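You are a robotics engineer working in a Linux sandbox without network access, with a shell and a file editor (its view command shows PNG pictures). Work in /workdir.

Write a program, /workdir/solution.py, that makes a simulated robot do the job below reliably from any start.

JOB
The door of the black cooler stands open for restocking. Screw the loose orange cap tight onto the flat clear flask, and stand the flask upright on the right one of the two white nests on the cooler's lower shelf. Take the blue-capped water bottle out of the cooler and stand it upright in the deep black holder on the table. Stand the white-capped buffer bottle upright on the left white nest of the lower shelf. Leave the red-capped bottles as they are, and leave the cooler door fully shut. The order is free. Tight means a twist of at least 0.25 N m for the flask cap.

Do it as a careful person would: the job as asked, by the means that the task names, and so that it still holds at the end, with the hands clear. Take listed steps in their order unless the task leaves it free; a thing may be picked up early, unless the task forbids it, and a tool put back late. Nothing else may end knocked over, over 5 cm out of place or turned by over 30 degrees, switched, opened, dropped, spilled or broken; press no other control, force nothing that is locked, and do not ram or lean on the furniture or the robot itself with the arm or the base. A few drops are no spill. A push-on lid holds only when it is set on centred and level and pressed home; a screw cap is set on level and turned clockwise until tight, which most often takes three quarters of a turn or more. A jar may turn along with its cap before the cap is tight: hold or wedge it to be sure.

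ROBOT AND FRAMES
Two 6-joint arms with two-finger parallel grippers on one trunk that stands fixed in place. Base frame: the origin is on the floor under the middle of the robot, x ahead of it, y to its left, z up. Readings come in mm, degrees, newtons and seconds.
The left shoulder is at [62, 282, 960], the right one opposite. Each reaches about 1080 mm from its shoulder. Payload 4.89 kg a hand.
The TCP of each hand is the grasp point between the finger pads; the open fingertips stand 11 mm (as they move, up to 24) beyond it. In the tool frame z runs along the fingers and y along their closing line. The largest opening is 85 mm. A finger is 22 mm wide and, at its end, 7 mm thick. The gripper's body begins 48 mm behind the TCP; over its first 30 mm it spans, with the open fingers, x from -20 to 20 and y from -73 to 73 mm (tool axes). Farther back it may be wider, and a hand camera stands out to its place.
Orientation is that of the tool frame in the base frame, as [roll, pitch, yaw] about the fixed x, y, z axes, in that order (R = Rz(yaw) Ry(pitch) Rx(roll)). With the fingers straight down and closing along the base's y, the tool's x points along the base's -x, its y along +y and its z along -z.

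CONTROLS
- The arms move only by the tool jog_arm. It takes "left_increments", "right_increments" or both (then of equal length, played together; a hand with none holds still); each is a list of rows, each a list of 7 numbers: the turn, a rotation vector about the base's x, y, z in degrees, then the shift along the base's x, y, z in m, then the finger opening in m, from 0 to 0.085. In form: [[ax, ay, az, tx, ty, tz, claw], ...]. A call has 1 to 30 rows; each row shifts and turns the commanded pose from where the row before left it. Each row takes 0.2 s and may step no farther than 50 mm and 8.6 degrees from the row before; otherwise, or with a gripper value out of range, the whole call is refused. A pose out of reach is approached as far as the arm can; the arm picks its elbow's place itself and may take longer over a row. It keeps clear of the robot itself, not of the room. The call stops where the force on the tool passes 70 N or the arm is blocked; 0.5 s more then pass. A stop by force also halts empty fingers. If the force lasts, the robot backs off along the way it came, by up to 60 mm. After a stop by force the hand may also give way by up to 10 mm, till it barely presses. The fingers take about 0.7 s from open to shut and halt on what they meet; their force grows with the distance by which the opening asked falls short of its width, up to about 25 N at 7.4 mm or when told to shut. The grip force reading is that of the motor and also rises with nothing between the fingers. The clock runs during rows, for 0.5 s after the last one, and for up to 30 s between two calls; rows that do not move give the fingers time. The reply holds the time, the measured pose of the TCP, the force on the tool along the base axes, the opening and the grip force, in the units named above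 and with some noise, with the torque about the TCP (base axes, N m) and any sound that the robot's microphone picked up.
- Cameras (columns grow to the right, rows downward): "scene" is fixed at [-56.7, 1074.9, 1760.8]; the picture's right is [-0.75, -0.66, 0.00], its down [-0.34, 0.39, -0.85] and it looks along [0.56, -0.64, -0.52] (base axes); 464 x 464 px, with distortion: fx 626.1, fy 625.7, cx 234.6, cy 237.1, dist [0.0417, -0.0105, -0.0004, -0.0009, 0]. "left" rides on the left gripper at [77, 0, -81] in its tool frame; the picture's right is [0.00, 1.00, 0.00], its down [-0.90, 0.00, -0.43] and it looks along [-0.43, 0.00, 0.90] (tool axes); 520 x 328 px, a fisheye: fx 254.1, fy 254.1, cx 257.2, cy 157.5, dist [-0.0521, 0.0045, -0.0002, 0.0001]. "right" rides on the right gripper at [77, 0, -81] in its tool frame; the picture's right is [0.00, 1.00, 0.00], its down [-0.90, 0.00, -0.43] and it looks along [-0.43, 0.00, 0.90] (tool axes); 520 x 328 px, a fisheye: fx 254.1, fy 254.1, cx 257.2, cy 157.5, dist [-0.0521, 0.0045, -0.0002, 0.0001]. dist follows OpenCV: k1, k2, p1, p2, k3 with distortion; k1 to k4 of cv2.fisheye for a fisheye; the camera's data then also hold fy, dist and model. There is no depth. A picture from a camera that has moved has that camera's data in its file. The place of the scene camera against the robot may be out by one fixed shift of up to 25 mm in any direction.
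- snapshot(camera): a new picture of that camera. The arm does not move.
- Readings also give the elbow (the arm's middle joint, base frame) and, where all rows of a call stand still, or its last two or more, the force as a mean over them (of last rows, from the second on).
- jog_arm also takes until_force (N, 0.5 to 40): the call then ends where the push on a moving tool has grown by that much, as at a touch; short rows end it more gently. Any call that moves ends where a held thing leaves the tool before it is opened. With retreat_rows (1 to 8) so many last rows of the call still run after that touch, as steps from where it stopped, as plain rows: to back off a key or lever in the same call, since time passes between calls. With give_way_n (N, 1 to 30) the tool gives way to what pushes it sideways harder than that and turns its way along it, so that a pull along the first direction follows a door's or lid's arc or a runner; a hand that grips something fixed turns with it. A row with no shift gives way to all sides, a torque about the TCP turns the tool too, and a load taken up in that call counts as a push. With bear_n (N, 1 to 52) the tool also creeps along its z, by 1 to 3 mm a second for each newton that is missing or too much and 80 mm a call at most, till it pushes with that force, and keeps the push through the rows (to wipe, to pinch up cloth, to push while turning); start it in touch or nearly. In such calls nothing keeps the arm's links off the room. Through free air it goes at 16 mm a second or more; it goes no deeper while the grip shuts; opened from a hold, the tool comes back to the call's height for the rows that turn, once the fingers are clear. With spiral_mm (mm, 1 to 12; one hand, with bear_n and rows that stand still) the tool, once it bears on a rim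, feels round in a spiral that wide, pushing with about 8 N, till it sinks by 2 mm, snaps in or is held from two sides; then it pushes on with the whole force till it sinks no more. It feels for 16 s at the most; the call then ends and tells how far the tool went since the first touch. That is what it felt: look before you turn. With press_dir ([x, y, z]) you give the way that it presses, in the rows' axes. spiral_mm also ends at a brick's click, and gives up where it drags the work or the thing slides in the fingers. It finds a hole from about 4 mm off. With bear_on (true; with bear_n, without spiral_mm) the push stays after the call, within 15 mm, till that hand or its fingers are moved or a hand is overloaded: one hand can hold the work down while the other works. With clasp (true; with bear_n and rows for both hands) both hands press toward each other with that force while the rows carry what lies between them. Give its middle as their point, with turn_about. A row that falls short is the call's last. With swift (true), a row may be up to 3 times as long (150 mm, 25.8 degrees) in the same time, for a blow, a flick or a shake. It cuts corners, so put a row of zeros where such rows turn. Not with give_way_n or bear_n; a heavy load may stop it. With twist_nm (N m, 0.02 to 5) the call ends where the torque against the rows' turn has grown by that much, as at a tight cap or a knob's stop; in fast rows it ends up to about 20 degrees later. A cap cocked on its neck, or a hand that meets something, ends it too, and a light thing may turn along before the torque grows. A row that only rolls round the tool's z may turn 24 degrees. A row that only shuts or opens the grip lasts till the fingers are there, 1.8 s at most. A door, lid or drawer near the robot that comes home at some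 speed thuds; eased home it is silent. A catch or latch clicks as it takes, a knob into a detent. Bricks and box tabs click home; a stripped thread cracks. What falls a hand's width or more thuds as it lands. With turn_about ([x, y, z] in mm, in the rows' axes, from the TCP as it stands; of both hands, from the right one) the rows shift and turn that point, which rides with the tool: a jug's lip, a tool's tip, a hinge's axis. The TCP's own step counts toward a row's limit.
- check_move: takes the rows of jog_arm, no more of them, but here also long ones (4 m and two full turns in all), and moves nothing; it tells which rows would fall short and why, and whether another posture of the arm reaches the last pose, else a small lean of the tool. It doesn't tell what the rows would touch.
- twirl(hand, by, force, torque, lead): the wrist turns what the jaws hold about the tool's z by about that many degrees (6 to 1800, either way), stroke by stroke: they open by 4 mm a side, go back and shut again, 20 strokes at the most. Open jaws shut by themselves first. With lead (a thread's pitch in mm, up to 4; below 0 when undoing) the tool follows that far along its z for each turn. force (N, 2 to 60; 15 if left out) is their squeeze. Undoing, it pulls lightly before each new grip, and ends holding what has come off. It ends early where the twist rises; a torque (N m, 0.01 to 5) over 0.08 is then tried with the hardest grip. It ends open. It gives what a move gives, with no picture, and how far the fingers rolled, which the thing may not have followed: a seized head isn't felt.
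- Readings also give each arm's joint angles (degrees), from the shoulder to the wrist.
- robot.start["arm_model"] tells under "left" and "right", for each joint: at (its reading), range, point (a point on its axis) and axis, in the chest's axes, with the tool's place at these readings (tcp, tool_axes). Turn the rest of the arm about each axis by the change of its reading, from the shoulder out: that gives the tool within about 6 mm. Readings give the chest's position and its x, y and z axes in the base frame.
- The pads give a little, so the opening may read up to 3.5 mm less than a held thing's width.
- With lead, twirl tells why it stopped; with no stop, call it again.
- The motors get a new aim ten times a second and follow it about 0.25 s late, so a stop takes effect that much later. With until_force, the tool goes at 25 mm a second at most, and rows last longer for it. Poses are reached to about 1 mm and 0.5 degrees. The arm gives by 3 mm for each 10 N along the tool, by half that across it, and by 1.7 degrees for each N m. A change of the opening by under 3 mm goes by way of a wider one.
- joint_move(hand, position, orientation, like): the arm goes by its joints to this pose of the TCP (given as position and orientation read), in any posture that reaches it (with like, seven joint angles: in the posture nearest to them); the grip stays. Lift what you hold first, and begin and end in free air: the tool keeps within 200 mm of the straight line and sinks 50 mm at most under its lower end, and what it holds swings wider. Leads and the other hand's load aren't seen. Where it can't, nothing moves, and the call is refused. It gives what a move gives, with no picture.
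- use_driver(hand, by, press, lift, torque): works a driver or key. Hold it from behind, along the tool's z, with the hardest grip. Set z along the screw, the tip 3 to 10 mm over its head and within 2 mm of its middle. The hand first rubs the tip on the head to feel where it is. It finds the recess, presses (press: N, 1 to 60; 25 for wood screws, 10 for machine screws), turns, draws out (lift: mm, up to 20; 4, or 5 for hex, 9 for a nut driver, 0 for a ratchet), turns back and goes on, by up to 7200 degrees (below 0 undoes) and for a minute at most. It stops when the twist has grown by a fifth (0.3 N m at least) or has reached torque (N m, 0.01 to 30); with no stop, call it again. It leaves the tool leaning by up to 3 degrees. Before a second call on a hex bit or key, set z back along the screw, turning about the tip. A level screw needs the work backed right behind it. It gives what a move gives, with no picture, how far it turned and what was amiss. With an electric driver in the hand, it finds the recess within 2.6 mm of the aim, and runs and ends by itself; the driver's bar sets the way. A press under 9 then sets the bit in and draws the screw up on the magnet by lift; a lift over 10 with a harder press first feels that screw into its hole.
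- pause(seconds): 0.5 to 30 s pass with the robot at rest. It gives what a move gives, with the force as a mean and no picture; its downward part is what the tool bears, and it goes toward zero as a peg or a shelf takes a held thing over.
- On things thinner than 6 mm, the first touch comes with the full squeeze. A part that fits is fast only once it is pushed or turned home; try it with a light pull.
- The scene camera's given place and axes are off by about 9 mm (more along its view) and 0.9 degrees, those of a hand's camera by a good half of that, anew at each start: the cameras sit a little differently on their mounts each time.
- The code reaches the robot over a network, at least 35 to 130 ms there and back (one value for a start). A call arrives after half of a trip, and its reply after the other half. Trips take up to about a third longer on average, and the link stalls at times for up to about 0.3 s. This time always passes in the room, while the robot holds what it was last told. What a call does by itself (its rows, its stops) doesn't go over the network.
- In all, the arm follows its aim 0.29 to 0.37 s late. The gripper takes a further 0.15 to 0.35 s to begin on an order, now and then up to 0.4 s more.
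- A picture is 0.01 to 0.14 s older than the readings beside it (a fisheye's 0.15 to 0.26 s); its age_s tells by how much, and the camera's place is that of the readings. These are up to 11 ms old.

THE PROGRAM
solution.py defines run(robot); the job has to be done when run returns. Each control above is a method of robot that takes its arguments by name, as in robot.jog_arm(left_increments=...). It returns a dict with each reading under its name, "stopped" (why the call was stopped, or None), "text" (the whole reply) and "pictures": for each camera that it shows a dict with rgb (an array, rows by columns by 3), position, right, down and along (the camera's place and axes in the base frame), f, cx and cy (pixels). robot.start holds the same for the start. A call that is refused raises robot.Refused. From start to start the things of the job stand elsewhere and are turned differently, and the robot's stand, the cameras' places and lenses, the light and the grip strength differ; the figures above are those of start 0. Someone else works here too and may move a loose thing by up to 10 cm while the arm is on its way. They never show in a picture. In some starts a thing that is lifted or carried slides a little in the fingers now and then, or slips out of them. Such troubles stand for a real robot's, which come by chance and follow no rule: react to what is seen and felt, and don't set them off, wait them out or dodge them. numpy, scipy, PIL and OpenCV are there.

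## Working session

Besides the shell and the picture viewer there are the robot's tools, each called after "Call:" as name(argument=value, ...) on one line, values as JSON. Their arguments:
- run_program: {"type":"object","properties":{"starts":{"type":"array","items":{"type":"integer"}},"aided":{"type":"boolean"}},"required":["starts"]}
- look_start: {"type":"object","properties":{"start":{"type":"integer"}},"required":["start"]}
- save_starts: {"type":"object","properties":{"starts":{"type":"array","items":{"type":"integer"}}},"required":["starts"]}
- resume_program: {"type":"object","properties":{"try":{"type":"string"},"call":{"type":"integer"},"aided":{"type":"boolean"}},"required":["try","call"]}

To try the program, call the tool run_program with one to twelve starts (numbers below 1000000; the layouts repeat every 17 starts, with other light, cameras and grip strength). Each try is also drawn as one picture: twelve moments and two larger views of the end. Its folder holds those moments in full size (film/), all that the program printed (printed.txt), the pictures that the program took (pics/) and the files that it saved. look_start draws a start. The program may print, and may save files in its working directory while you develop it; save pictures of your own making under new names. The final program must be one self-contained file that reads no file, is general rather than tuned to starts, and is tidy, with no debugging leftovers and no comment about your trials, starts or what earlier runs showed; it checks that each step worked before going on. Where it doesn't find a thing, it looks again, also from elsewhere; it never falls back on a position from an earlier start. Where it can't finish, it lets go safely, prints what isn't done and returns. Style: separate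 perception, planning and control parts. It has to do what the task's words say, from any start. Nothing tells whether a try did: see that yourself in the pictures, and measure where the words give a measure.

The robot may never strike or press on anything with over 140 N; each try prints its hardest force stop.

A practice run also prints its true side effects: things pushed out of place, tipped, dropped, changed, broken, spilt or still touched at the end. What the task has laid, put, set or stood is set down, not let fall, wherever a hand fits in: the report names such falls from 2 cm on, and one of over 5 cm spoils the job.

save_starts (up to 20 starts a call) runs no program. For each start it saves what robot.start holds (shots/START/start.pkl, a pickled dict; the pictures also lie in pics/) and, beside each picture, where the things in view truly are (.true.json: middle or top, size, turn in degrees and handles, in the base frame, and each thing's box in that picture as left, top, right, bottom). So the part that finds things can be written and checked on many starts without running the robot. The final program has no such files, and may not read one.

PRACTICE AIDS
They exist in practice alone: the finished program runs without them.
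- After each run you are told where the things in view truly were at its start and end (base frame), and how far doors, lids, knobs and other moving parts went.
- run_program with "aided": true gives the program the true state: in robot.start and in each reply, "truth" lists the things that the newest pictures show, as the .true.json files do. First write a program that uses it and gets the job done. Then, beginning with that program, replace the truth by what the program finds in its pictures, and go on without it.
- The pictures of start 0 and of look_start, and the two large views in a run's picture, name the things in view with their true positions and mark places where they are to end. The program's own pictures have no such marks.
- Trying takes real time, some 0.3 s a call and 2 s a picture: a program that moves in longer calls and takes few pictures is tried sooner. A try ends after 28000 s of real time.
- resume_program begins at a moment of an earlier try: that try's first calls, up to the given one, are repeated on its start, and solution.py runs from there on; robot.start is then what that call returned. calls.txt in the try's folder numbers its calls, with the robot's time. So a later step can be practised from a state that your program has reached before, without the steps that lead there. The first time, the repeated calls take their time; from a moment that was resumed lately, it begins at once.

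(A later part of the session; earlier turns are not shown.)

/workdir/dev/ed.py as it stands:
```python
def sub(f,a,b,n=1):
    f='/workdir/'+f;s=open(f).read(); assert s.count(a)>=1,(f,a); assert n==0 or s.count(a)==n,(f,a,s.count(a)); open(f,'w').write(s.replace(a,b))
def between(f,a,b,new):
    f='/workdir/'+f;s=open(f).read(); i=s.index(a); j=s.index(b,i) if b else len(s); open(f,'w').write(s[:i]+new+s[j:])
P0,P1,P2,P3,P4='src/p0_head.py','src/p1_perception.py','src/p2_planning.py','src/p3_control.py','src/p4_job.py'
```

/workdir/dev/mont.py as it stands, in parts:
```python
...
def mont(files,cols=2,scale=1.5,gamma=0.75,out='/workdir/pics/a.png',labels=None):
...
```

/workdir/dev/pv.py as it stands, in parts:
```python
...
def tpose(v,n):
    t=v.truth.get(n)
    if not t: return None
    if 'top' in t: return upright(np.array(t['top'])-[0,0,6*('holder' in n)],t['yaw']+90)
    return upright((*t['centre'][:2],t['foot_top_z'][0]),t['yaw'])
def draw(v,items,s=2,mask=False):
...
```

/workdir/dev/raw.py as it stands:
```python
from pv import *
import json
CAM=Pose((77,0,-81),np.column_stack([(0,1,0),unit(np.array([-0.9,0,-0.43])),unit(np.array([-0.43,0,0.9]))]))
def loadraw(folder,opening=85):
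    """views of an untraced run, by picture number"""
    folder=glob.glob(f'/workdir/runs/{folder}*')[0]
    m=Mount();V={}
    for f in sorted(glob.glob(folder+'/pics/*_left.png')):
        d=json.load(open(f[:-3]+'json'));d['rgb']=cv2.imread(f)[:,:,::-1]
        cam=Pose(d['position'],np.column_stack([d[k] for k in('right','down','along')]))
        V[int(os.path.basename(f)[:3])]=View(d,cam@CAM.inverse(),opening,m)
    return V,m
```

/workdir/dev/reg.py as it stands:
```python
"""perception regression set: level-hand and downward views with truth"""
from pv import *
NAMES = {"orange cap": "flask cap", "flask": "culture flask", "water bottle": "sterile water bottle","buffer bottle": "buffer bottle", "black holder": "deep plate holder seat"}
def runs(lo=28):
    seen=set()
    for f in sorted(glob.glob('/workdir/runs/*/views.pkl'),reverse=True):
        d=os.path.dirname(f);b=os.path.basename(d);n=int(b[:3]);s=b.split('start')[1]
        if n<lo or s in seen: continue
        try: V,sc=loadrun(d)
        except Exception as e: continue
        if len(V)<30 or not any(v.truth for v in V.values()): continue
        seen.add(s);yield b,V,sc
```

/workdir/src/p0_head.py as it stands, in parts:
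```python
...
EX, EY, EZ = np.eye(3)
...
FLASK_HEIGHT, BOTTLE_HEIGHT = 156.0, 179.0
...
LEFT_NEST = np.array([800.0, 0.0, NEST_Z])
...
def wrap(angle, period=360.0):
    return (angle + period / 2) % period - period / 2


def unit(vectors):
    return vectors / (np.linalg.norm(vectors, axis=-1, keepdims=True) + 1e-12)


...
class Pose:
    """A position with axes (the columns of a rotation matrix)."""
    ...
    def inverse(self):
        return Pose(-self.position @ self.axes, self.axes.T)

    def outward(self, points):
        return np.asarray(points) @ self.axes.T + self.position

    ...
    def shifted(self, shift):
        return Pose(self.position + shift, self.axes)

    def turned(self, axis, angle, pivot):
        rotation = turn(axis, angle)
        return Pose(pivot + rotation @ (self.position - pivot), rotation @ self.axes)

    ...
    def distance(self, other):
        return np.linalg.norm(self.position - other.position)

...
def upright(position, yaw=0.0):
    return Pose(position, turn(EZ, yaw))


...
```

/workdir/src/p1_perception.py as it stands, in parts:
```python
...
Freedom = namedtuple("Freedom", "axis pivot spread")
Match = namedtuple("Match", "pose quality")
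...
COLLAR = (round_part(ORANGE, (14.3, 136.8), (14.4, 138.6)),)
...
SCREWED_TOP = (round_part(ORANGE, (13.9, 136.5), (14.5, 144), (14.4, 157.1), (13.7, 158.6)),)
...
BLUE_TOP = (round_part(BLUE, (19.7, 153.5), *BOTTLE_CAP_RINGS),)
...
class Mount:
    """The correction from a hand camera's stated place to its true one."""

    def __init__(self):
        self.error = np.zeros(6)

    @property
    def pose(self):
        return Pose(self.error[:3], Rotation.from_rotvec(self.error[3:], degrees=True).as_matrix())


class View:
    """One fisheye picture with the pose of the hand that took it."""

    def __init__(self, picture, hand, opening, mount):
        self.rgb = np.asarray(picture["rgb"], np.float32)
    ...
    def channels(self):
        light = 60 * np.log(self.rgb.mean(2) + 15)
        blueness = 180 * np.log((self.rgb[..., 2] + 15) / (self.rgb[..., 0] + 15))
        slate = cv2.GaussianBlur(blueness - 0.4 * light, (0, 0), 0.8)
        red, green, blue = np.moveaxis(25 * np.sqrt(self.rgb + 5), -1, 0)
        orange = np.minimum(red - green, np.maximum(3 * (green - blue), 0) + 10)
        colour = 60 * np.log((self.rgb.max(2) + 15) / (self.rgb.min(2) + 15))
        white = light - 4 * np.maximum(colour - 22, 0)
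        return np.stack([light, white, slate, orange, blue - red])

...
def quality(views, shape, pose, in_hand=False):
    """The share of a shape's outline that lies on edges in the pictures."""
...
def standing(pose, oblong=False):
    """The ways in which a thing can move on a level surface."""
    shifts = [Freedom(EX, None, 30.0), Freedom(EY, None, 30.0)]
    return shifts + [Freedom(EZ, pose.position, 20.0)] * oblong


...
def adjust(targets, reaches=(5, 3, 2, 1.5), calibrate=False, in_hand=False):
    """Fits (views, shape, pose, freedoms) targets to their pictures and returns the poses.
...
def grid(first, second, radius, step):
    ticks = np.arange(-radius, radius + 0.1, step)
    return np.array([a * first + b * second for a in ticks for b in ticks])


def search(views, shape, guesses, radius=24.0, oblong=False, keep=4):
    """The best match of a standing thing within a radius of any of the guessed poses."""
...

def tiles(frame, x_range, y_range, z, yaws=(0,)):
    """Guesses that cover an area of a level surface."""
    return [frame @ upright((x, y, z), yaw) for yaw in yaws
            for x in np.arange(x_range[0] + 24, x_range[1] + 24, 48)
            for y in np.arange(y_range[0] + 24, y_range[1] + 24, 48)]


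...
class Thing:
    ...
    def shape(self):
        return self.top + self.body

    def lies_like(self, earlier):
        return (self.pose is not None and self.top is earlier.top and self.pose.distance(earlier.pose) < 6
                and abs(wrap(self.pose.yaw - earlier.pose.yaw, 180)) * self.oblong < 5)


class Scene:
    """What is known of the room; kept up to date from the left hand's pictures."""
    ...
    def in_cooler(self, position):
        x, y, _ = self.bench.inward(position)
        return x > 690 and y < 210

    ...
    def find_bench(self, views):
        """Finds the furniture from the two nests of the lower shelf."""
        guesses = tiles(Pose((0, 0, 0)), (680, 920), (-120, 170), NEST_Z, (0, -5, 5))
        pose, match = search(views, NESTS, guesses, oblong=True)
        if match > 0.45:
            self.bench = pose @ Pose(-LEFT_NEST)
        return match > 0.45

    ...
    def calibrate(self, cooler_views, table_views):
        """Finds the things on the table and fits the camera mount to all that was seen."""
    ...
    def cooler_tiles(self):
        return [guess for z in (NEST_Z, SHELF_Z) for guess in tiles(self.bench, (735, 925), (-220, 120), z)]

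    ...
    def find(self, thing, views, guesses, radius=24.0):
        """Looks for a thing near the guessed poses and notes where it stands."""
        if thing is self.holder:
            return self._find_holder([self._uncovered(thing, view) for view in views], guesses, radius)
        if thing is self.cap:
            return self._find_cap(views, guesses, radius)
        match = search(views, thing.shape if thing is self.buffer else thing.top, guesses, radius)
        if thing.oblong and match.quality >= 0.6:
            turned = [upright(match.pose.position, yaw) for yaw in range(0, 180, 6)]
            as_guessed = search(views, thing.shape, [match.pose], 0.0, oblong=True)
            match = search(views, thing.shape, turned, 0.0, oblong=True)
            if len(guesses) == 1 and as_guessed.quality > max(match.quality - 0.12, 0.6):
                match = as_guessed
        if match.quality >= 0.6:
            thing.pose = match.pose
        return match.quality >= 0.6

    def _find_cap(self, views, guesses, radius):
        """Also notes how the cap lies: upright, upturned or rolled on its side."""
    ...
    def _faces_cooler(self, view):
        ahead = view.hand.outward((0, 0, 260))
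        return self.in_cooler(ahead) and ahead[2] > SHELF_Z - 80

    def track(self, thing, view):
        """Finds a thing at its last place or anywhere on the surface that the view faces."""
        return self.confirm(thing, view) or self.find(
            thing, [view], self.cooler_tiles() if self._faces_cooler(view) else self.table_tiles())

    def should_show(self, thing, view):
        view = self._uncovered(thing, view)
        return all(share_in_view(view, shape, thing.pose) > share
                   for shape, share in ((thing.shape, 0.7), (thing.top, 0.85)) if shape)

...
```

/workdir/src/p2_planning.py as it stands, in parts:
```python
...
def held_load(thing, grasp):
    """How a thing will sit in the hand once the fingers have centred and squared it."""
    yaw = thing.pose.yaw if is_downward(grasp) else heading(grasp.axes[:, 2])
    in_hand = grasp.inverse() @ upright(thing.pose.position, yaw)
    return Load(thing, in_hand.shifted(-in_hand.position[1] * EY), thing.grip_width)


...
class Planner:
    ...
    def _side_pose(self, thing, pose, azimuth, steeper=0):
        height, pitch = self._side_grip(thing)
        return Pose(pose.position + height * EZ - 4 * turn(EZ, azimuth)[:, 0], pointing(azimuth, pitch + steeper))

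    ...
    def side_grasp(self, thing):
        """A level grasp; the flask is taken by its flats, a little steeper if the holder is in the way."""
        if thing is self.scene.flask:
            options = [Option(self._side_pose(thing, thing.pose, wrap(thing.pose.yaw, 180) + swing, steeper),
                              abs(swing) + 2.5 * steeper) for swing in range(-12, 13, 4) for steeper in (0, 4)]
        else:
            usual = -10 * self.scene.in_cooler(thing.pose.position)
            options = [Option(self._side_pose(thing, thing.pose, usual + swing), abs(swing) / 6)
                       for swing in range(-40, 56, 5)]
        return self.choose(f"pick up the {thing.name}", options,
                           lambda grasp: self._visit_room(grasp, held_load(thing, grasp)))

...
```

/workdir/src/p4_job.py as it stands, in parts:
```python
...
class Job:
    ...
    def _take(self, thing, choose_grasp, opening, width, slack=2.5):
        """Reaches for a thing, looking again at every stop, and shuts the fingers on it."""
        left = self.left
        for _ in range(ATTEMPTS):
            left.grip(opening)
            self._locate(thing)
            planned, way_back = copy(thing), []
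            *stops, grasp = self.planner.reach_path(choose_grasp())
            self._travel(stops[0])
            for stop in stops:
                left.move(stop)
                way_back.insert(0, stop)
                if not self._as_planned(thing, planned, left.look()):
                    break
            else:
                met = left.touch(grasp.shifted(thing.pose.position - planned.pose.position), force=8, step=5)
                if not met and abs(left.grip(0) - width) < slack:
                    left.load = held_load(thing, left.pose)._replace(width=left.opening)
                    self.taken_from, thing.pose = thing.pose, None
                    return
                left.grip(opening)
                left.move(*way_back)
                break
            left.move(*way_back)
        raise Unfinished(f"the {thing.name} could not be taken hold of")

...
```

```bash
cd /workdir/dev && sed -i 's/np.maximum(colour - 22, 0)/np.maximum(colour - 24, 0)/' ../src/p1_perception.py && cat > t32.py <<'P'
from raw import *
V,m=loadraw('045_start106')
sc=Scene()
ks=list(V)
cv=[V[k] for k in ks[1:3]]
sc.find_bench(cv[:1]);sc.calibrate(cv,[V[k] for k in ks[3:7]]);print(m.error)
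sc.flask.top=SCREWED_TOP; sc.flask.pose=upright((846,-84,1015),168); sc.cap.pose=None
def lean(views,shape,pose):
    top=pose.outward(shape[0].vertices.mean(0))
    fr=[Freedom(EX,None,30.),Freedom(EY,None,30.),Freedom(EZ,None,4.),Freedom(EX,top,6.),Freedom(EY,top,6.)]
    p,=adjust([(views,shape,pose,fr)],(16,12,8,5,3,2))
    return p,quality(views,shape,p)
ims=[]
for k in [k for k in V if 240<k<330]:
    v=V[k]
    if not sc._faces_cooler(v): continue
    mt=search([v],BLUE_TOP,sc.cooler_tiles())
    p,q=lean([v],sc.water.shape,mt.pose)
    print(k,v.hand.position,'top',mt.pose.position,'%.2f'%mt.quality,'full %.2f'%quality([v],sc.water.shape,mt.pose),'lean',p.outward((0,0,88)),p.outward((0,0,169)),'%.2f'%q)
    if v.hand.position[0]>690 and len(ims)<4: ims+=[draw(v,[(sc.water.shape,mt.pose)]),draw(v,[(sc.water.shape,p)])]
mont(ims,2,0.75,1)
P
python3 t32.py
```

```text
[ 4.3  1.3 20.   0.3 -0.1  0.1]
245 [ 649.9  110.5 1165.3] top [ 819.5   56.5 1015. ] 0.78 full 0.51 lean [ 815.4   49.5 1104.7] [ 816.1   58.5 1185.2] 0.78
248 [ 666.1   -8.5 1164.6] top [ 818.9   62.2 1015. ] 0.80 full 0.57 lean [ 806.8   54.1 1106. ] [ 810.5   60.1 1186.7] 0.87
259 [ 650.5  110.1 1164.5] top [ 817.7   57.4 1015. ] 0.79 full 0.52 lean [ 799.7   63.3 1106.8] [ 805.8   61.6 1187.6] 0.58
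262 [ 666.1   85.3 1121.5] top [ 899.6   56.  1015. ] 0.52 full 0.37 lean [ 880.5   54.5 1106.8] [ 874.8   57.3 1187.6] 0.59
264 [ 650.3  110.6 1163.8] top [ 818.4   57.  1015. ] 0.80 full 0.53 lean [ 805.4   53.9 1106.1] [ 810.    60.2 1186.8] 0.81
266 [ 666.1   83.2 1120.9] top [ 933.7   28.2 1015. ] 0.52 full 0.35 lean [ 915.    34.4 1107. ] [ 888.8   39.5 1183.5] 0.41
268 [ 648.7  112.6 1164.3] top [ 819.1   56.9 1015. ] 0.78 full 0.53 lean [ 803.    62.9 1106.6] [ 807.4   61.1 1187.4] 0.60
270 [ 666.8   83.3 1122.3] top [ 832.6   59.6 1015. ] 0.49 full 0.38 lean [ 828.4   53.7 1106. ] [ 822.4   56.8 1186.7] 0.60
272 [ 649.9  112.9 1164.7] top [ 818.    57.2 1015. ] 0.80 full 0.52 lean [ 802.5   55.4 1106.5] [ 808.2   60.8 1187.2] 0.78
275 [ 665.6   84.7 1122.1] top [ 893.8   56.3 1015. ] 0.56 full 0.41 lean [ 882.8   54.8 1106.1] [ 876.6   57.1 1186.8] 0.58
278 [ 649.3  111.2 1165.4] top [ 817.7   57.7 1015. ] 0.82 full 0.54 lean [ 800.3   60.2 1106.7] [ 806.5   61.6 1187.4] 0.57
280 [ 666.5   86.6 1122. ] top [ 893.9   55.5 1015. ] 0.53 full 0.37 lean [ 877.8   53.7 1106.2] [ 873.1   56.9 1187. ] 0.57
282 [ 649.5  112.  1164.4] top [ 819.1   56.8 1015. ] 0.78 full 0.51 lean [ 804.6   54.4 1106.4] [ 809.4   60.4 1187.1] 0.80
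284 [ 665.7   -9.9 1165.9] top [ 819.5   63.  1015. ] 0.81 full 0.54 lean [ 806.4   53.4 1106.3] [ 810.2   59.7 1187. ] 0.89
295 [ 650.8  110.5 1165.4] top [ 818.2   57.3 1015. ] 0.82 full 0.53 lean [ 800.    63.1 1106.9] [ 806.3   61.3 1187.6] 0.57
298 [ 667.    84.  1122.1] top [ 896.9   56.1 1015. ] 0.54 full 0.40 lean [ 878.8   54.3 1106.4] [ 873.7   57.2 1187.2] 0.59
300 [ 651.6  110.9 1164.9] top [ 818.8   56.7 1015. ] 0.78 full 0.51 lean [ 815.4   49.5 1104.5] [ 816.2   58.5 1185. ] 0.78
302 [ 665.8   84.9 1121.5] top [ 929.9   28.  1015. ] 0.48 full 0.34 lean [ 935.3   28.2 1107.8] [ 919.2   30.7 1187.1] 0.52
304 [ 648.5  110.1 1164.5] top [ 817.9   57.  1015. ] 0.81 full 0.53 lean [ 805.9   53.8 1105.9] [ 810.2   60.  1186.6] 0.81
306 [ 664.7   84.3 1122.9] top [ 841.3   51.6 1015. ] 0.47 full 0.39 lean [ 826.2   51.4 1106.2] [ 820.8   57.3 1186.8] 0.70
308 [ 650.5  110.6 1162.4] top [ 819.2   56.7 1015. ] 0.78 full 0.50 lean [ 800.1   56.6 1107.1] [ 806.7   61.2 1187.7] 0.75
310 [ 666.3   84.2 1122.5] top [ 892.3   56.6 1015. ] 0.54 full 0.40 lean [ 883.2   54.7 1105.7] [ 877.7   57.3 1186.5] 0.56
312 [ 648.1  111.7 1166.1] top [ 818.4   57.1 1015. ] 0.79 full 0.52 lean [ 802.5   63.1 1106.4] [ 807.2   61.1 1187.3] 0.59
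315 [ 665.9   84.8 1122.9] top [ 926.9   29.  1015. ] 0.45 full 0.32 lean [ 934.2   29.  1107.2] [ 918.2   32.1 1186.6] 0.49
317 [ 649.   110.  1164.5] top [ 817.9   57.4 1015. ] 0.81 full 0.52 lean [ 804.9   54.2 1106.1] [ 809.7   60.4 1186.7] 0.80
319 [ 664.2   -9.5 1162.8] top [ 818.9   63.2 1015. ] 0.79 full 0.52 lean [ 806.6   53.7 1105.8] [ 810.4   59.7 1186.5] 0.86Traceback (most recent call last):
  File "/workdir/dev/t32.py", line 21, in <module>
    mont(ims,2,0.75,1)
    ~~~~^^^^^^^^^^^^^^
  File "/workdir/dev/mont.py", line 14, in mont
    H=max(i.shape[0] for i in ims);W=max(i.shape[1] for i in ims)
ValueError: max() iterable argument is empty
```

View /workdir/pics/a.png

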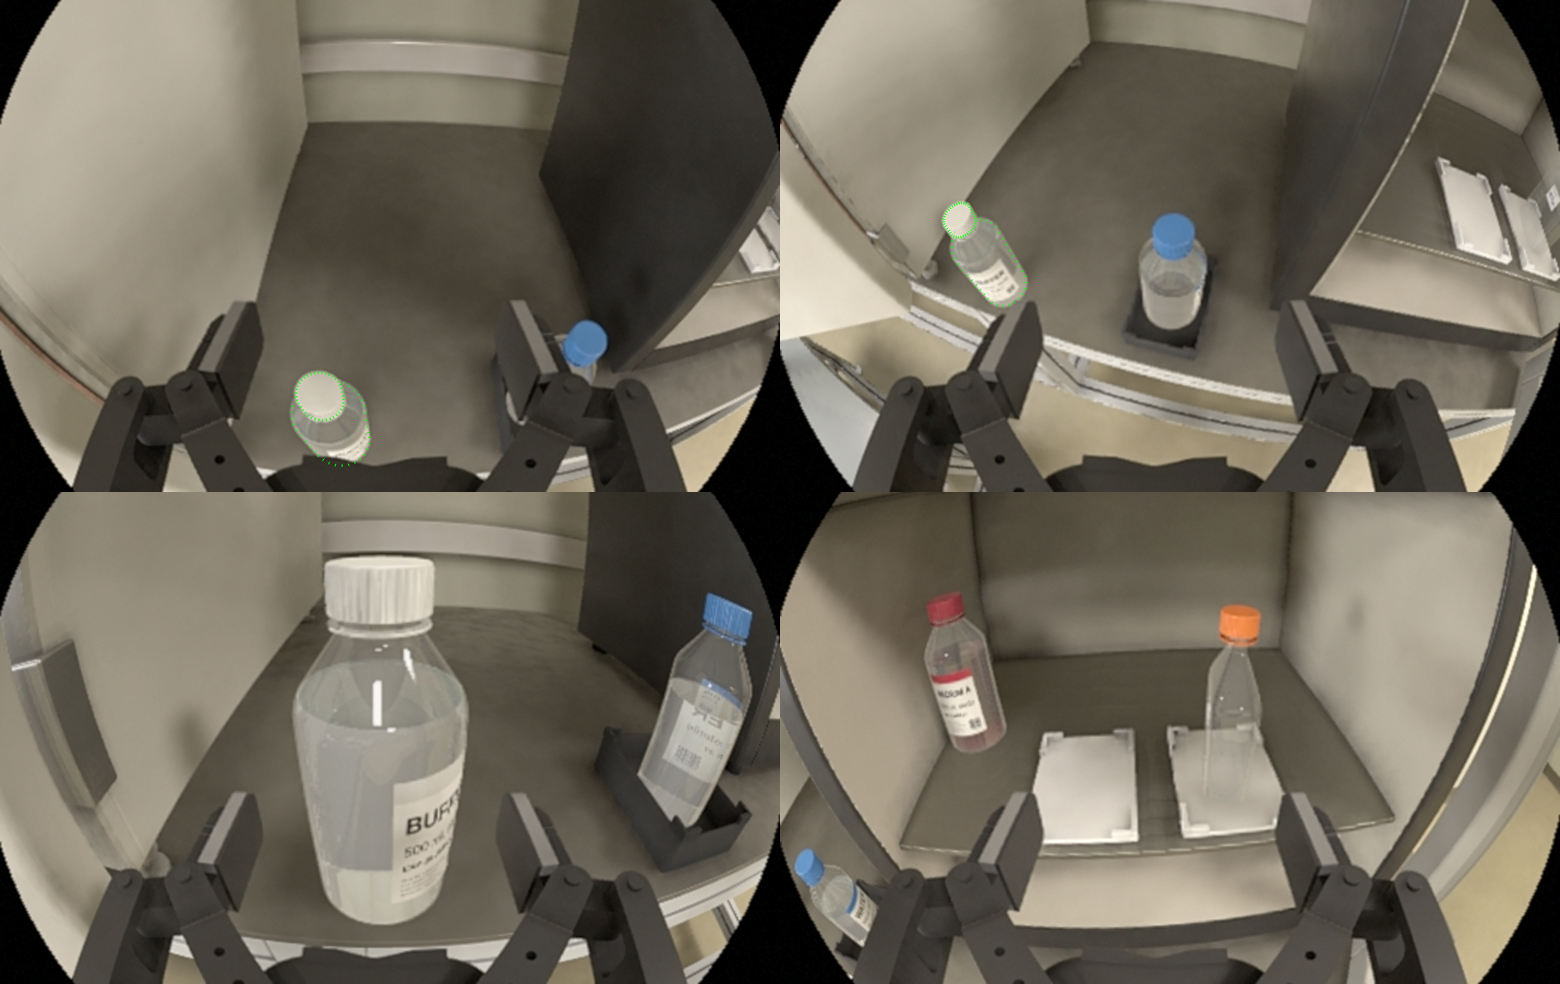

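```bash
cd /workdir/dev && python3 - <<'P'
from ed import *
sub(P1,'''def tiles(frame,''','''def search_askew(views, shape, guess, oblong=False):
    """The best match near a guess of a thing that may stand raised and leaning, as on a rim."""
    shifts = standing(guess) + [Freedom(EZ, None, 5.0)]
    pose, = adjust([(views, shape[:1], guess, shifts)], (12, 8, 5, 3, 2))
    top = pose.outward(shape[0].vertices.mean(0))
    leans = [pose.turned(unit(lean), np.linalg.norm(lean), top) for lean in grid(EX, EY, 10.0, 2.0)]
    pose = max(leans, key=lambda lean: quality(views, shape, lean) - 0.5 * np.hypot(*lean.axes[2, :2]))
    pose, = adjust([(views, shape, pose, shifts + [Freedom(axis, top, 3.0) for axis in np.eye(3)[:2 + oblong]])])
    return Match(pose, quality(views, shape, pose))


def tiles(frame,''')
P
cat > t32.py <<'P'
from raw import *
V,m=loadraw('045_start106')
sc=Scene()
ks=list(V)
cv=[V[k] for k in ks[1:3]]
sc.find_bench(cv[:1]);sc.calibrate(cv,[V[k] for k in ks[3:7]]);print(m.error)
ims=[]
for k in [k for k in V if 240<k<330]:
    v=V[k]
    if not sc._faces_cooler(v): continue
    g=upright((818,57,1015))
    mt=search([v],BLUE_TOP,[g],8.);t0=time.time()
    p,q=search_askew([v],sc.water.shape,g)
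    print(k,v.hand.position,'top',mt.pose.position,'%.2f'%mt.quality,'full %.2f'%quality([v],sc.water.shape,mt.pose),'lean',p.outward((0,0,88)),p.outward((0,0,169)),'%.2f top %.2f'%(q,quality([v],BLUE_TOP,p)),'%.1fs'%(time.time()-t0))
    if k in (245,262): ims+=[draw(v,[(sc.water.shape,mt.pose)]),draw(v,[(sc.water.shape,p)])]
mont(ims,2,0.75,1)
P
python3 t32.py
```

```text
[ 4.3  1.3 20.   0.3 -0.1  0.1]
245 [ 649.9  110.5 1165.3] top [ 819.5   56.5 1015. ] 0.78 full 0.51 lean [ 807.    53.3 1106.1] [ 810.8   59.9 1186.7] 0.81 top 0.99 0.3s
248 [ 666.1   -8.5 1164.6] top [ 819.3   62.1 1015. ] 0.76 full 0.56 lean [ 806.9   54.2 1105.9] [ 810.6   60.2 1186.6] 0.87 top 0.99 0.3s
259 [ 650.5  110.1 1164.5] top [ 817.7   57.4 1015. ] 0.80 full 0.52 lean [ 807.2   53.4 1105.8] [ 810.9   60.1 1186.4] 0.81 top 0.99 0.3s
262 [ 666.1   85.3 1121.5] top [ 818.9   57.5 1015. ] 0.30 full 0.26 lean [ 809.4   52.6 1107.2] [ 807.9   60.7 1187.8] 0.83 top 0.96 0.3s
264 [ 650.3  110.6 1163.8] top [ 818.4   57.  1015. ] 0.80 full 0.53 lean [ 807.3   53.2 1105.8] [ 811.1   59.9 1186.4] 0.81 top 0.99 0.2s
266 [ 666.1   83.2 1120.9] top [ 823.3   56.4 1015. ] 0.35 full 0.30 lean [ 808.8   52.5 1107.1] [ 807.4   60.6 1187.7] 0.83 top 0.97 0.3s
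268 [ 648.7  112.6 1164.3] top [ 819.2   56.9 1015. ] 0.78 full 0.53 lean [ 807.1   53.5 1106. ] [ 810.8   60.1 1186.7] 0.81 top 0.98 0.3s
270 [ 666.8   83.3 1122.3] top [ 826.3   55.7 1015. ] 0.40 full 0.36 lean [ 809.1   52.7 1106.8] [ 808.3   60.6 1187.4] 0.83 top 0.97 0.3s
272 [ 649.9  112.9 1164.7] top [ 818.1   57.2 1015. ] 0.81 full 0.52 lean [ 807.2   53.3 1105.7] [ 810.9   60.  1186.4] 0.80 top 0.99 0.2s
275 [ 665.6   84.7 1122.1] top [ 819.3   57.4 1015. ] 0.35 full 0.29 lean [ 809.1   52.3 1106.9] [ 808.1   60.4 1187.5] 0.83 top 0.96 0.3s
278 [ 649.3  111.2 1165.4] top [ 817.7   57.7 1015. ] 0.82 full 0.54 lean [ 807.1   53.7 1105.6] [ 810.8   60.3 1186.3] 0.80 top 0.99 0.3s
280 [ 666.5   86.6 1122. ] top [ 821.6   56.8 1015. ] 0.36 full 0.30 lean [ 809.5   52.5 1107. ] [ 808.3   60.6 1187.6] 0.84 top 0.96 0.3s
282 [ 649.5  112.  1164.4] top [ 819.2   56.8 1015. ] 0.78 full 0.51 lean [ 807.    53.4 1106. ] [ 810.7   60.1 1186.7] 0.80 top 0.99 0.2s
284 [ 665.7   -9.9 1165.9] top [ 820.1   62.1 1015. ] 0.75 full 0.57 lean [ 806.4   53.4 1106.3] [ 810.2   59.7 1187. ] 0.88 top 0.99 0.3s
295 [ 650.8  110.5 1165.4] top [ 818.3   57.3 1015. ] 0.82 full 0.53 lean [ 807.1   53.5 1105.9] [ 810.8   60.1 1186.5] 0.81 top 0.99 0.3s
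298 [ 667.    84.  1122.1] top [ 825.4   55.7 1015. ] 0.35 full 0.32 lean [ 808.9   52.4 1107.2] [ 807.9   60.3 1187.8] 0.85 top 0.96 0.3s
300 [ 651.6  110.9 1164.9] top [ 818.9   56.7 1015. ] 0.78 full 0.51 lean [ 807.    53.3 1105.9] [ 810.7   60.  1186.6] 0.81 top 0.99 0.2s
302 [ 665.8   84.9 1121.5] top [ 823.3   55.8 1015. ] 0.36 full 0.32 lean [ 808.8   52.5 1106.9] [ 807.8   60.5 1187.5] 0.85 top 0.97 0.3s
304 [ 648.5  110.1 1164.5] top [ 818.   57. 1015.] 0.81 full 0.53 lean [ 807.1   53.2 1105.7] [ 810.9   59.8 1186.3] 0.81 top 0.99 0.2s
306 [ 664.7   84.3 1122.9] top [ 822.4   56.5 1015. ] 0.33 full 0.30 lean [ 809.9   52.4 1106.9] [ 808.8   60.3 1187.5] 0.84 top 0.98 0.2s
308 [ 650.5  110.6 1162.4] top [ 819.3   56.6 1015. ] 0.77 full 0.50 lean [ 807.3   53.5 1105.9] [ 811.1   60.  1186.6] 0.81 top 0.98 0.3s
310 [ 666.3   84.2 1122.5] top [ 822.5   56.2 1015. ] 0.35 full 0.32 lean [ 809.    52.5 1106.9] [ 808.2   60.5 1187.5] 0.83 top 0.97 0.3s
312 [ 648.1  111.7 1166.1] top [ 818.4   57.1 1015. ] 0.79 full 0.52 lean [ 807.1   53.5 1105.8] [ 810.8   60.1 1186.5] 0.81 top 0.99 0.3s
315 [ 665.9   84.8 1122.9] top [ 824.9   55.7 1015. ] 0.36 full 0.33 lean [ 809.2   52.4 1107.1] [ 808.3   60.4 1187.7] 0.83 top 0.97 0.3s
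317 [ 649.   110.  1164.5] top [ 817.9   57.4 1015. ] 0.81 full 0.52 lean [ 807.2   53.3 1105.7] [ 811.    60.  1186.3] 0.80 top 0.99 0.3s
319 [ 664.2   -9.5 1162.8] top [ 819.5   61.9 1015. ] 0.77 full 0.57 lean [ 806.9   53.9 1105.8] [ 810.7   59.8 1186.5] 0.85 top 0.99 0.3s
```

View /workdir/pics/a.png

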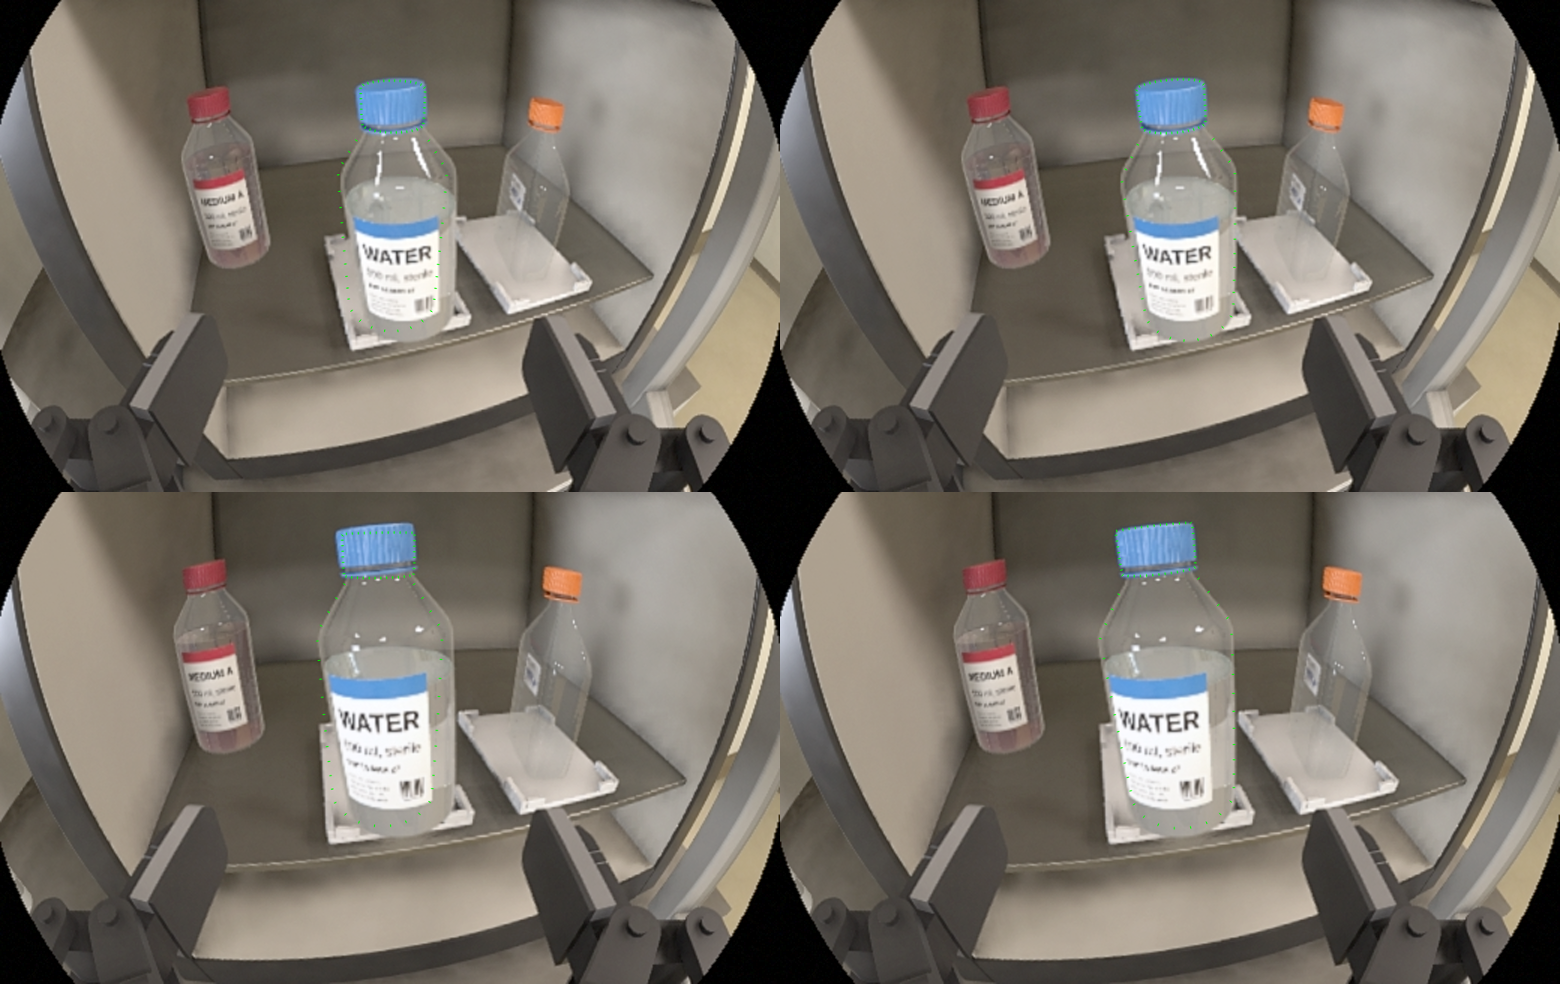

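```bash
cd /workdir/dev && python3 - <<'P'
from ed import *
sub(P1,'''            if len(guesses) == 1 and as_guessed.quality > max(match.quality - 0.12, 0.6):
                match = as_guessed
''','''            if len(guesses) == 1 and as_guessed.quality > max(match.quality - 0.12, 0.6):
                match = as_guessed
        if match.quality < 0.85 and thing.top is not COLLAR:
            askew = search_askew(views, thing.shape, guesses[0] if len(guesses) == 1 else match.pose, thing.oblong)
            if askew.quality > max(quality(views, thing.shape, match.pose) + 0.15, 0.7):
                match = askew
''')
sub(P1,'''    def lies_like(self, earlier):
        return (self.pose is not None and self.top is earlier.top and self.pose.distance(earlier.pose) < 6
''','''    @property
    def stance(self):
        """The upright pose that stands for it at the height of a grip, even if it leans."""
        middle = BOTTLE_HEIGHT / 2 * EZ
        return upright(self.pose.outward(middle) - middle, self.pose.yaw)

    def lies_like(self, earlier):
        return (self.pose is not None and self.top is earlier.top and self.stance.distance(earlier.stance) < 6
''')
sub(P2,"in_hand = grasp.inverse() @ upright(thing.pose.position, yaw)","in_hand = grasp.inverse() @ upright(thing.stance.position, yaw)")
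sub(P2,"self._side_pose(thing, thing.pose, wrap(","self._side_pose(thing, thing.stance, wrap(")
sub(P2,"self._side_pose(thing, thing.pose, usual","self._side_pose(thing, thing.stance, usual")
sub(P4,"grasp.shifted(thing.pose.position - planned.pose.position), force=8, step=5)","grasp.shifted(thing.stance.position - planned.stance.position), force=8, step=5)")
sub(P4,"self.taken_from, thing.pose = thing.pose, None","self.taken_from, thing.pose = thing.stance, None")
P
cat > t33.py <<'P'
"""blind tracking of every good from every level view: misses, false finds, false leans"""
from reg import *
import random,collections
part=int(sys.argv[1]);random.seed(1);C=collections.Counter()
for i,(b,V,sc) in enumerate(runs()):
    if i%2!=part: continue
    nest=next((tpose(v,'lower left cooler nest') for v in V.values() if 'lower left cooler nest' in v.truth),None)
    if nest is None:
        nest=next(tpose(v,'lower right cooler nest') for v in V.values() if 'lower right cooler nest' in v.truth);nest=nest.shifted((0,135,0))
    sc.bench=Pose(nest.position-LEFT_NEST);sc.flask.top=SCREWED_TOP
    L=[(n,v) for n,v in V.items() if not v.load and v.hand.pitch<44 and n>60]
    for n,v in random.sample(L,min(len(L),9)):
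        for th in sc.goods:
            t=v.truth.get(NAMES[th.name]);p=tpose(v,NAMES[th.name])
            for o in sc.things:o.pose=None
            th.pose=p;show=p is not None and sc.should_show(th,v) and sc.in_cooler(p.position)==sc._faces_cooler(v)
            for mode in ('blind','confirm')[:1+show]:
                th.pose=None if mode=='blind' else p.shifted((2,-2,0))
                ok=sc.track(th,v);e=None
                if ok and p is not None: e=th.stance.position-p.position
                lean=ok and np.degrees(np.hypot(*th.pose.axes[2,:2]))
                key='miss' if show and not ok else 'none' if not ok else 'FALSE' if e is None or np.abs(e).max()>25 else 'off' if np.abs(e).max()>6 else 'lean' if lean>.1 else 'ok'
                C[th.name,mode,key]+=1
                if key not in('ok','none'): print(b,n,th.name,mode,key,'show',show,ok and th.pose.position,e,'lean %.1f'%lean,'hand',v.hand.position,ok and '%.2f %.2f'%(quality([v],th.top,th.pose),quality([v],th.shape,th.pose)),flush=True)
print(sorted(C.items()))
P
export OMP_NUM_THREADS=1; (timeout 560 python3 t33.py 0 > /tmp/a0.txt 2>&1 &) ; timeout 560 python3 t33.py 1 > /tmp/a1.txt 2>&1; sleep 15; cat /tmp/a0.txt /tmp/a1.txt
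```

```text
043_start16 169 buffer bottle blind FALSE show False [ 900.7  145.  1001. ] [ 112.7 -469.   201. ] lean 0.0 hand [ 695.3 -112.9 1105.7] 0.35 0.67
043_start16 154 water bottle blind lean show True [661.1 420.  807.4] [-2.7  0.5  1.4] lean 1.5 hand [571.7 557.6 887.9] 0.97 0.96
042_start7 263 water bottle blind FALSE show False [ 840.    47.1 1001. ] [ 202.  -384.9  195. ] lean 0.0 hand [ 640.7   66.9 1124.3] 0.60 0.40
042_start11 239 water bottle blind off show False [697.5 442.8 800. ] [ 7.5 -2.2 -6. ] lean 0.0 hand [ 530.8  546.3 1164.6] 0.77 0.69
041_start59 144 water bottle blind miss show True False None lean 0.0 hand [585.2 389.1 914.2] False
041_start59 118 buffer bottle blind FALSE show False [ 803.1    1.3 1014.9] [  23.8 -565.4  214.8] lean 3.2 hand [ 687.  -111.5 1109.9] 0.89 0.87
038_start10 124 flask blind miss show True False None lean 0.0 hand [612.8 478.3 905.7] False
038_start10 124 flask confirm miss show True False None lean 0.0 hand [612.8 478.3 905.7] False
038_start10 143 water bottle blind miss show True False None lean 0.0 hand [580.2 365.2 915.8] False
038_start10 105 flask blind FALSE show False [ 856.5  117.9 1026.5] [  34.  -369.5  226.5] lean 1.0 hand [ 735.4   21.4 1118. ] 0.72 0.70
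035_start46 159 water bottle blind FALSE show True [737.2 361.4 800. ] [47.2  3.4 -6. ] lean 0.0 hand [584.8 358.3 919.4] 0.67 0.44
035_start42 144 water bottle blind miss show True False None lean 0.0 hand [584.2 386.2 914.5] False
035_start42 160 water bottle blind off show False [705.2 368.3 800. ] [ 15.2 -16.7  -6. ] lean 0.0 hand [665.1 545.1 967.7] 0.86 0.52
035_start42 125 buffer bottle blind FALSE show False [ 803.    -0.7 1015.3] [  22.6 -564.   215.1] lean 3.5 hand [ 688.4   10.5 1122. ] 0.89 0.82
030_start33 138 water bottle blind FALSE show True [723.6 420.5 800. ] [59.6  2.5 -6. ] lean 0.0 hand [553.5 417.6 915.9] 0.61 0.42
030_start33 115 buffer bottle blind FALSE show False [ 820.3   -7.9 1015. ] [  32.3 -621.9  215. ] lean 0.0 hand [ 689.8 -112.1 1112.2] 0.62 0.71
029_start40 181 water bottle blind FALSE show False [ 798.1   50.7 1015. ] [ 109.1 -363.3  209. ] lean 0.0 hand [ 691.    68.  1121.9] 0.61 0.62
029_start40 155 water bottle blind lean show True [689.1 413.1 805.8] [ 1.  -0.7 -0.2] lean 0.6 hand [583.1 414.5 909.2] 0.96 0.93
029_start40 164 water bottle blind lean show False [687.8 415.4 807.7] [-2.6  3.8  1.6] lean 1.8 hand [587.6 661.1 904.2] 0.98 0.84
029_start40 162 water bottle blind lean show True [686.9 416.2 807.8] [-4.5  4.9  1.7] lean 2.3 hand [536.6 662.7 906.4] 0.98 0.87
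029_start40 127 buffer bottle blind FALSE show False [ 800.1   29.7 1015. ] [ 154.1 -631.3  215. ] lean 0.0 hand [ 694.1  -69.  1104.1] 0.68 0.74
029_start38 126 buffer bottle blind FALSE show False [ 846.8   48.4 1015. ] [  20.8 -599.6  215. ] lean 0.0 hand [ 742.4  -62.5 1106.7] 0.75 0.78
029_start36 142 water bottle blind lean show True [688.5 355.6 806.3] [-0.2 -0.1  0.3] lean 0.2 hand [583.4 355.9 913.9] 0.97 0.97
029_start36 120 buffer bottle blind FALSE show False [ 802.5   -0.1 1016. ] [  58.1 -610.5  215.8] lean 3.4 hand [ 615.9   16.2 1124. ] 0.88 0.78
029_start34 132 buffer bottle blind FALSE show False [ 798.1   -1.8 1015. ] [ 101.1 -604.8  215. ] lean 0.0 hand [ 692.9 -112.9 1110.2] 0.75 0.77
029_start34 159 water bottle blind lean show True [690.8 373.  806.8] [-0.5 -0.8  0.8] lean 0.2 hand [583.5 375.2 915.9] 0.95 0.96
029_start31 124 buffer bottle blind FALSE show False [ 788.9    1.6 1014.4] [  62.9 -623.5  214.1] lean 4.7 hand [ 693.9 -113.1 1103.4] 0.85 0.84
029_start31 150 water bottle blind FALSE show True [754.2 391.4 800. ] [65.2  7.4 -6. ] lean 0.0 hand [577.3 384.3 913.4] 0.62 0.38
028_start28 140 water bottle blind lean show True [688.5 450.7 806.5] [-0.4  0.5  0.5] lean 0.2 hand [582.7 451.4 913.2] 0.96 0.97
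028_start26 168 water bottle blind off show False [738.3 394.8 804.5] [-5.1  9.  -1.5] lean 0.3 hand [661.3 608.1 906.8] 0.99 0.88
[(('buffer bottle', 'blind', 'FALSE'), 9), (('buffer bottle', 'blind', 'none'), 60), (('buffer bottle', 'blind', 'ok'), 84), (('buffer bottle', 'confirm', 'ok'), 80), (('flask', 'blind', 'FALSE'), 1), (('flask', 'blind', 'miss'), 1), (('flask', 'blind', 'none'), 68), (('flask', 'blind', 'ok'), 83), (('flask', 'confirm', 'miss'), 1), (('flask', 'confirm', 'ok'), 83), (('water bottle', 'blind', 'FALSE'), 5), (('water bottle', 'blind', 'lean'), 7), (('water bottle', 'blind', 'miss'), 3), (('water bottle', 'blind', 'none'), 85), (('water bottle', 'blind', 'off'), 3), (('water bottle', 'blind', 'ok'), 50), (('water bottle', 'confirm', 'ok'), 62)]
043_start1 151 flask blind miss show True False None lean 0.0 hand [662.5 482.3 903.6] False
043_start1 151 flask confirm miss show True False None lean 0.0 hand [662.5 482.3 903.6] False
043_start1 121 buffer bottle blind FALSE show False [ 802.4    1.  1015.7] [  75.4 -479.8  215.6] lean 3.2 hand [ 693.7   10.1 1121.7] 0.85 0.79
041_start63 214 water bottle blind off show False [693.2 350.  800. ] [ 5.2 -7.  -6. ] lean 0.0 hand [ 599.3  559.4 1165.1] 0.67 0.37
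041_start58 159 water bottle blind lean show True [637.8 433.5 806.7] [-1.6 -0.7  0.7] lean 0.3 hand [534.  456.1 916.4] 0.98 0.98
041_start58 135 buffer bottle blind FALSE show False [ 752.4   51.2 1015. ] [  -0.  -670.6  214.8] lean 3.3 hand [ 644.4  -65.2 1104.7] 0.90 0.89
041_start58 140 buffer bottle blind FALSE show False [ 753.3   49.  1015.6] [  -0.2 -669.4  215.4] lean 3.5 hand [ 641.4   59.3 1121.6] 0.82 0.78
035_start45 144 water bottle blind FALSE show True [754.1 453.7 800. ] [66.1  4.7 -6. ] lean 0.0 hand [580.6 448.9 914.2] 0.70 0.47
035_start43 164 water bottle blind miss show True False None lean 0.0 hand [635.2 385.8 911.8] False
035_start43 170 water bottle blind lean show False [739.5 389.6 807. ] [-2.3  4.2  1. ] lean 1.2 hand [661.9 606.1 907.2] 0.98 0.92
035_start43 118 buffer bottle blind FALSE show False [ 864.5   -2.3 1015. ] [  95.5 -608.3  215. ] lean 0.0 hand [ 744.4 -113.1 1107.9] 0.59 0.70
035_start41 141 water bottle blind lean show True [636.9 430.4 806.5] [ 0.9 -0.3  0.5] lean 0.6 hand [531.4 430.1 914.2] 0.97 0.97
035_start41 115 buffer bottle blind FALSE show False [ 749.    49.3 1015. ] [   1.  -669.7  215. ] lean 0.0 hand [ 645.1  -64.2 1104.1] 0.65 0.74
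030_start30 135 buffer bottle blind FALSE show False [ 803.    -0.5 1015.2] [  98.4 -570.8  215. ] lean 3.6 hand [ 690.7    9.2 1120.6] 0.87 0.76
030_start30 175 water bottle blind lean show True [689.  446.2 809.3] [-3.6  2.6  3.2] lean 1.4 hand [590.7 573.4 966.2] 0.96 0.96
030_start30 175 water bottle confirm lean show True [689.7 446.  809.2] [-3.2  2.5  3.2] lean 1.5 hand [590.7 573.4 966.2] 0.96 0.96
030_start30 198 water bottle blind miss show True False None lean 0.0 hand [595.9 577.3 906.8] False
030_start30 200 water bottle blind miss show True False None lean 0.0 hand [645.7 575.8 901. ] False
030_start30 157 water bottle blind FALSE show True [752.3 452.6 800. ] [61.3  7.6 -6. ] lean 0.0 hand [581.  446.9 915. ] 0.65 0.42
030_start30 167 water bottle blind miss show True False None lean 0.0 hand [641.1 568.9 902.2] False
029_start39 135 water bottle blind FALSE show True [781.9 424.  800. ] [60.9  5.  -6. ] lean 0.0 hand [614.8 420.1 913.3] 0.67 0.46
029_start39 142 water bottle blind FALSE show False [700.4 653.6 800. ] [-20.6 234.6  -6. ] lean 0.0 hand [646.5 629.2 903.2] 0.63 0.74
029_start39 112 buffer bottle blind FALSE show False [ 798.3   -1.1 1015. ] [  98.3 -655.1  215. ] lean 0.0 hand [ 693.8 -114.3 1105.9] 0.56 0.69
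029_start39 140 water bottle blind FALSE show False [700.7 653.5 800. ] [-20.3 234.5  -6. ] lean 0.0 hand [601.3 607.9 906.3] 0.63 0.74
029_start35 144 water bottle blind off show False [687.  348.  807.8] [-5.1  7.9  1.8] lean 1.4 hand [603.2 558.5 903.1] 0.99 0.88
029_start35 136 water bottle blind miss show True False None lean 0.0 hand [580.8 340.8 912.4] False
029_start32 164 water bottle blind lean show True [686.7 381.6 806.5] [-1.  -0.3  0.5] lean 0.2 hand [580.4 383.6 914.8] 0.98 0.96
029_start29 115 buffer bottle blind FALSE show False [ 797.8   -1.9 1015. ] [  16.8 -561.9  215. ] lean 0.0 hand [ 695.1 -113.5 1105.7] 0.82 0.82
028_start27 157 water bottle blind lean show True [694.9 363.8 806.3] [0.6 0.1 0.3] lean 0.5 hand [584.4 364.6 921.5] 0.97 0.95
028_start27 179 water bottle blind FALSE show False [ 804.     0.2 1015. ] [ 109.  -363.8  209. ] lean 0.0 hand [ 691.4   11.7 1122.7] 0.61 0.58
028_start27 127 water bottle blind lean show True [ 791.    16.9 1016.1] [-1.5 -0.4  1.1] lean 0.6 hand [ 735.4   25.3 1116.7] 0.97 0.86
028_start27 127 water bottle confirm lean show True [ 791.    16.8 1016.1] [-1.4 -0.4  1.1] lean 0.6 hand [ 735.4   25.3 1116.7] 0.97 0.84
028_start21 144 buffer bottle blind FALSE show False [ 848.1   48.7 1015. ] [  22.1 -599.3  215. ] lean 0.0 hand [ 745.5  -62.8 1104.1] 0.75 0.78
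[(('buffer bottle', 'blind', 'FALSE'), 9), (('buffer bottle', 'blind', 'none'), 71), (('buffer bottle', 'blind', 'ok'), 64), (('buffer bottle', 'confirm', 'ok'), 57), (('flask', 'blind', 'miss'), 1), (('flask', 'blind', 'none'), 50), (('flask', 'blind', 'ok'), 93), (('flask', 'confirm', 'miss'), 1), (('flask', 'confirm', 'ok'), 92), (('water bottle', 'blind', 'FALSE'), 6), (('water bottle', 'blind', 'lean'), 7), (('water bottle', 'blind', 'miss'), 5), (('water bottle', 'blind', 'none'), 74), (('water bottle', 'blind', 'off'), 2), (('water bottle', 'blind', 'ok'), 50), (('water bottle', 'confirm', 'lean'), 2), (('water bottle', 'confirm', 'ok'), 60)]
```

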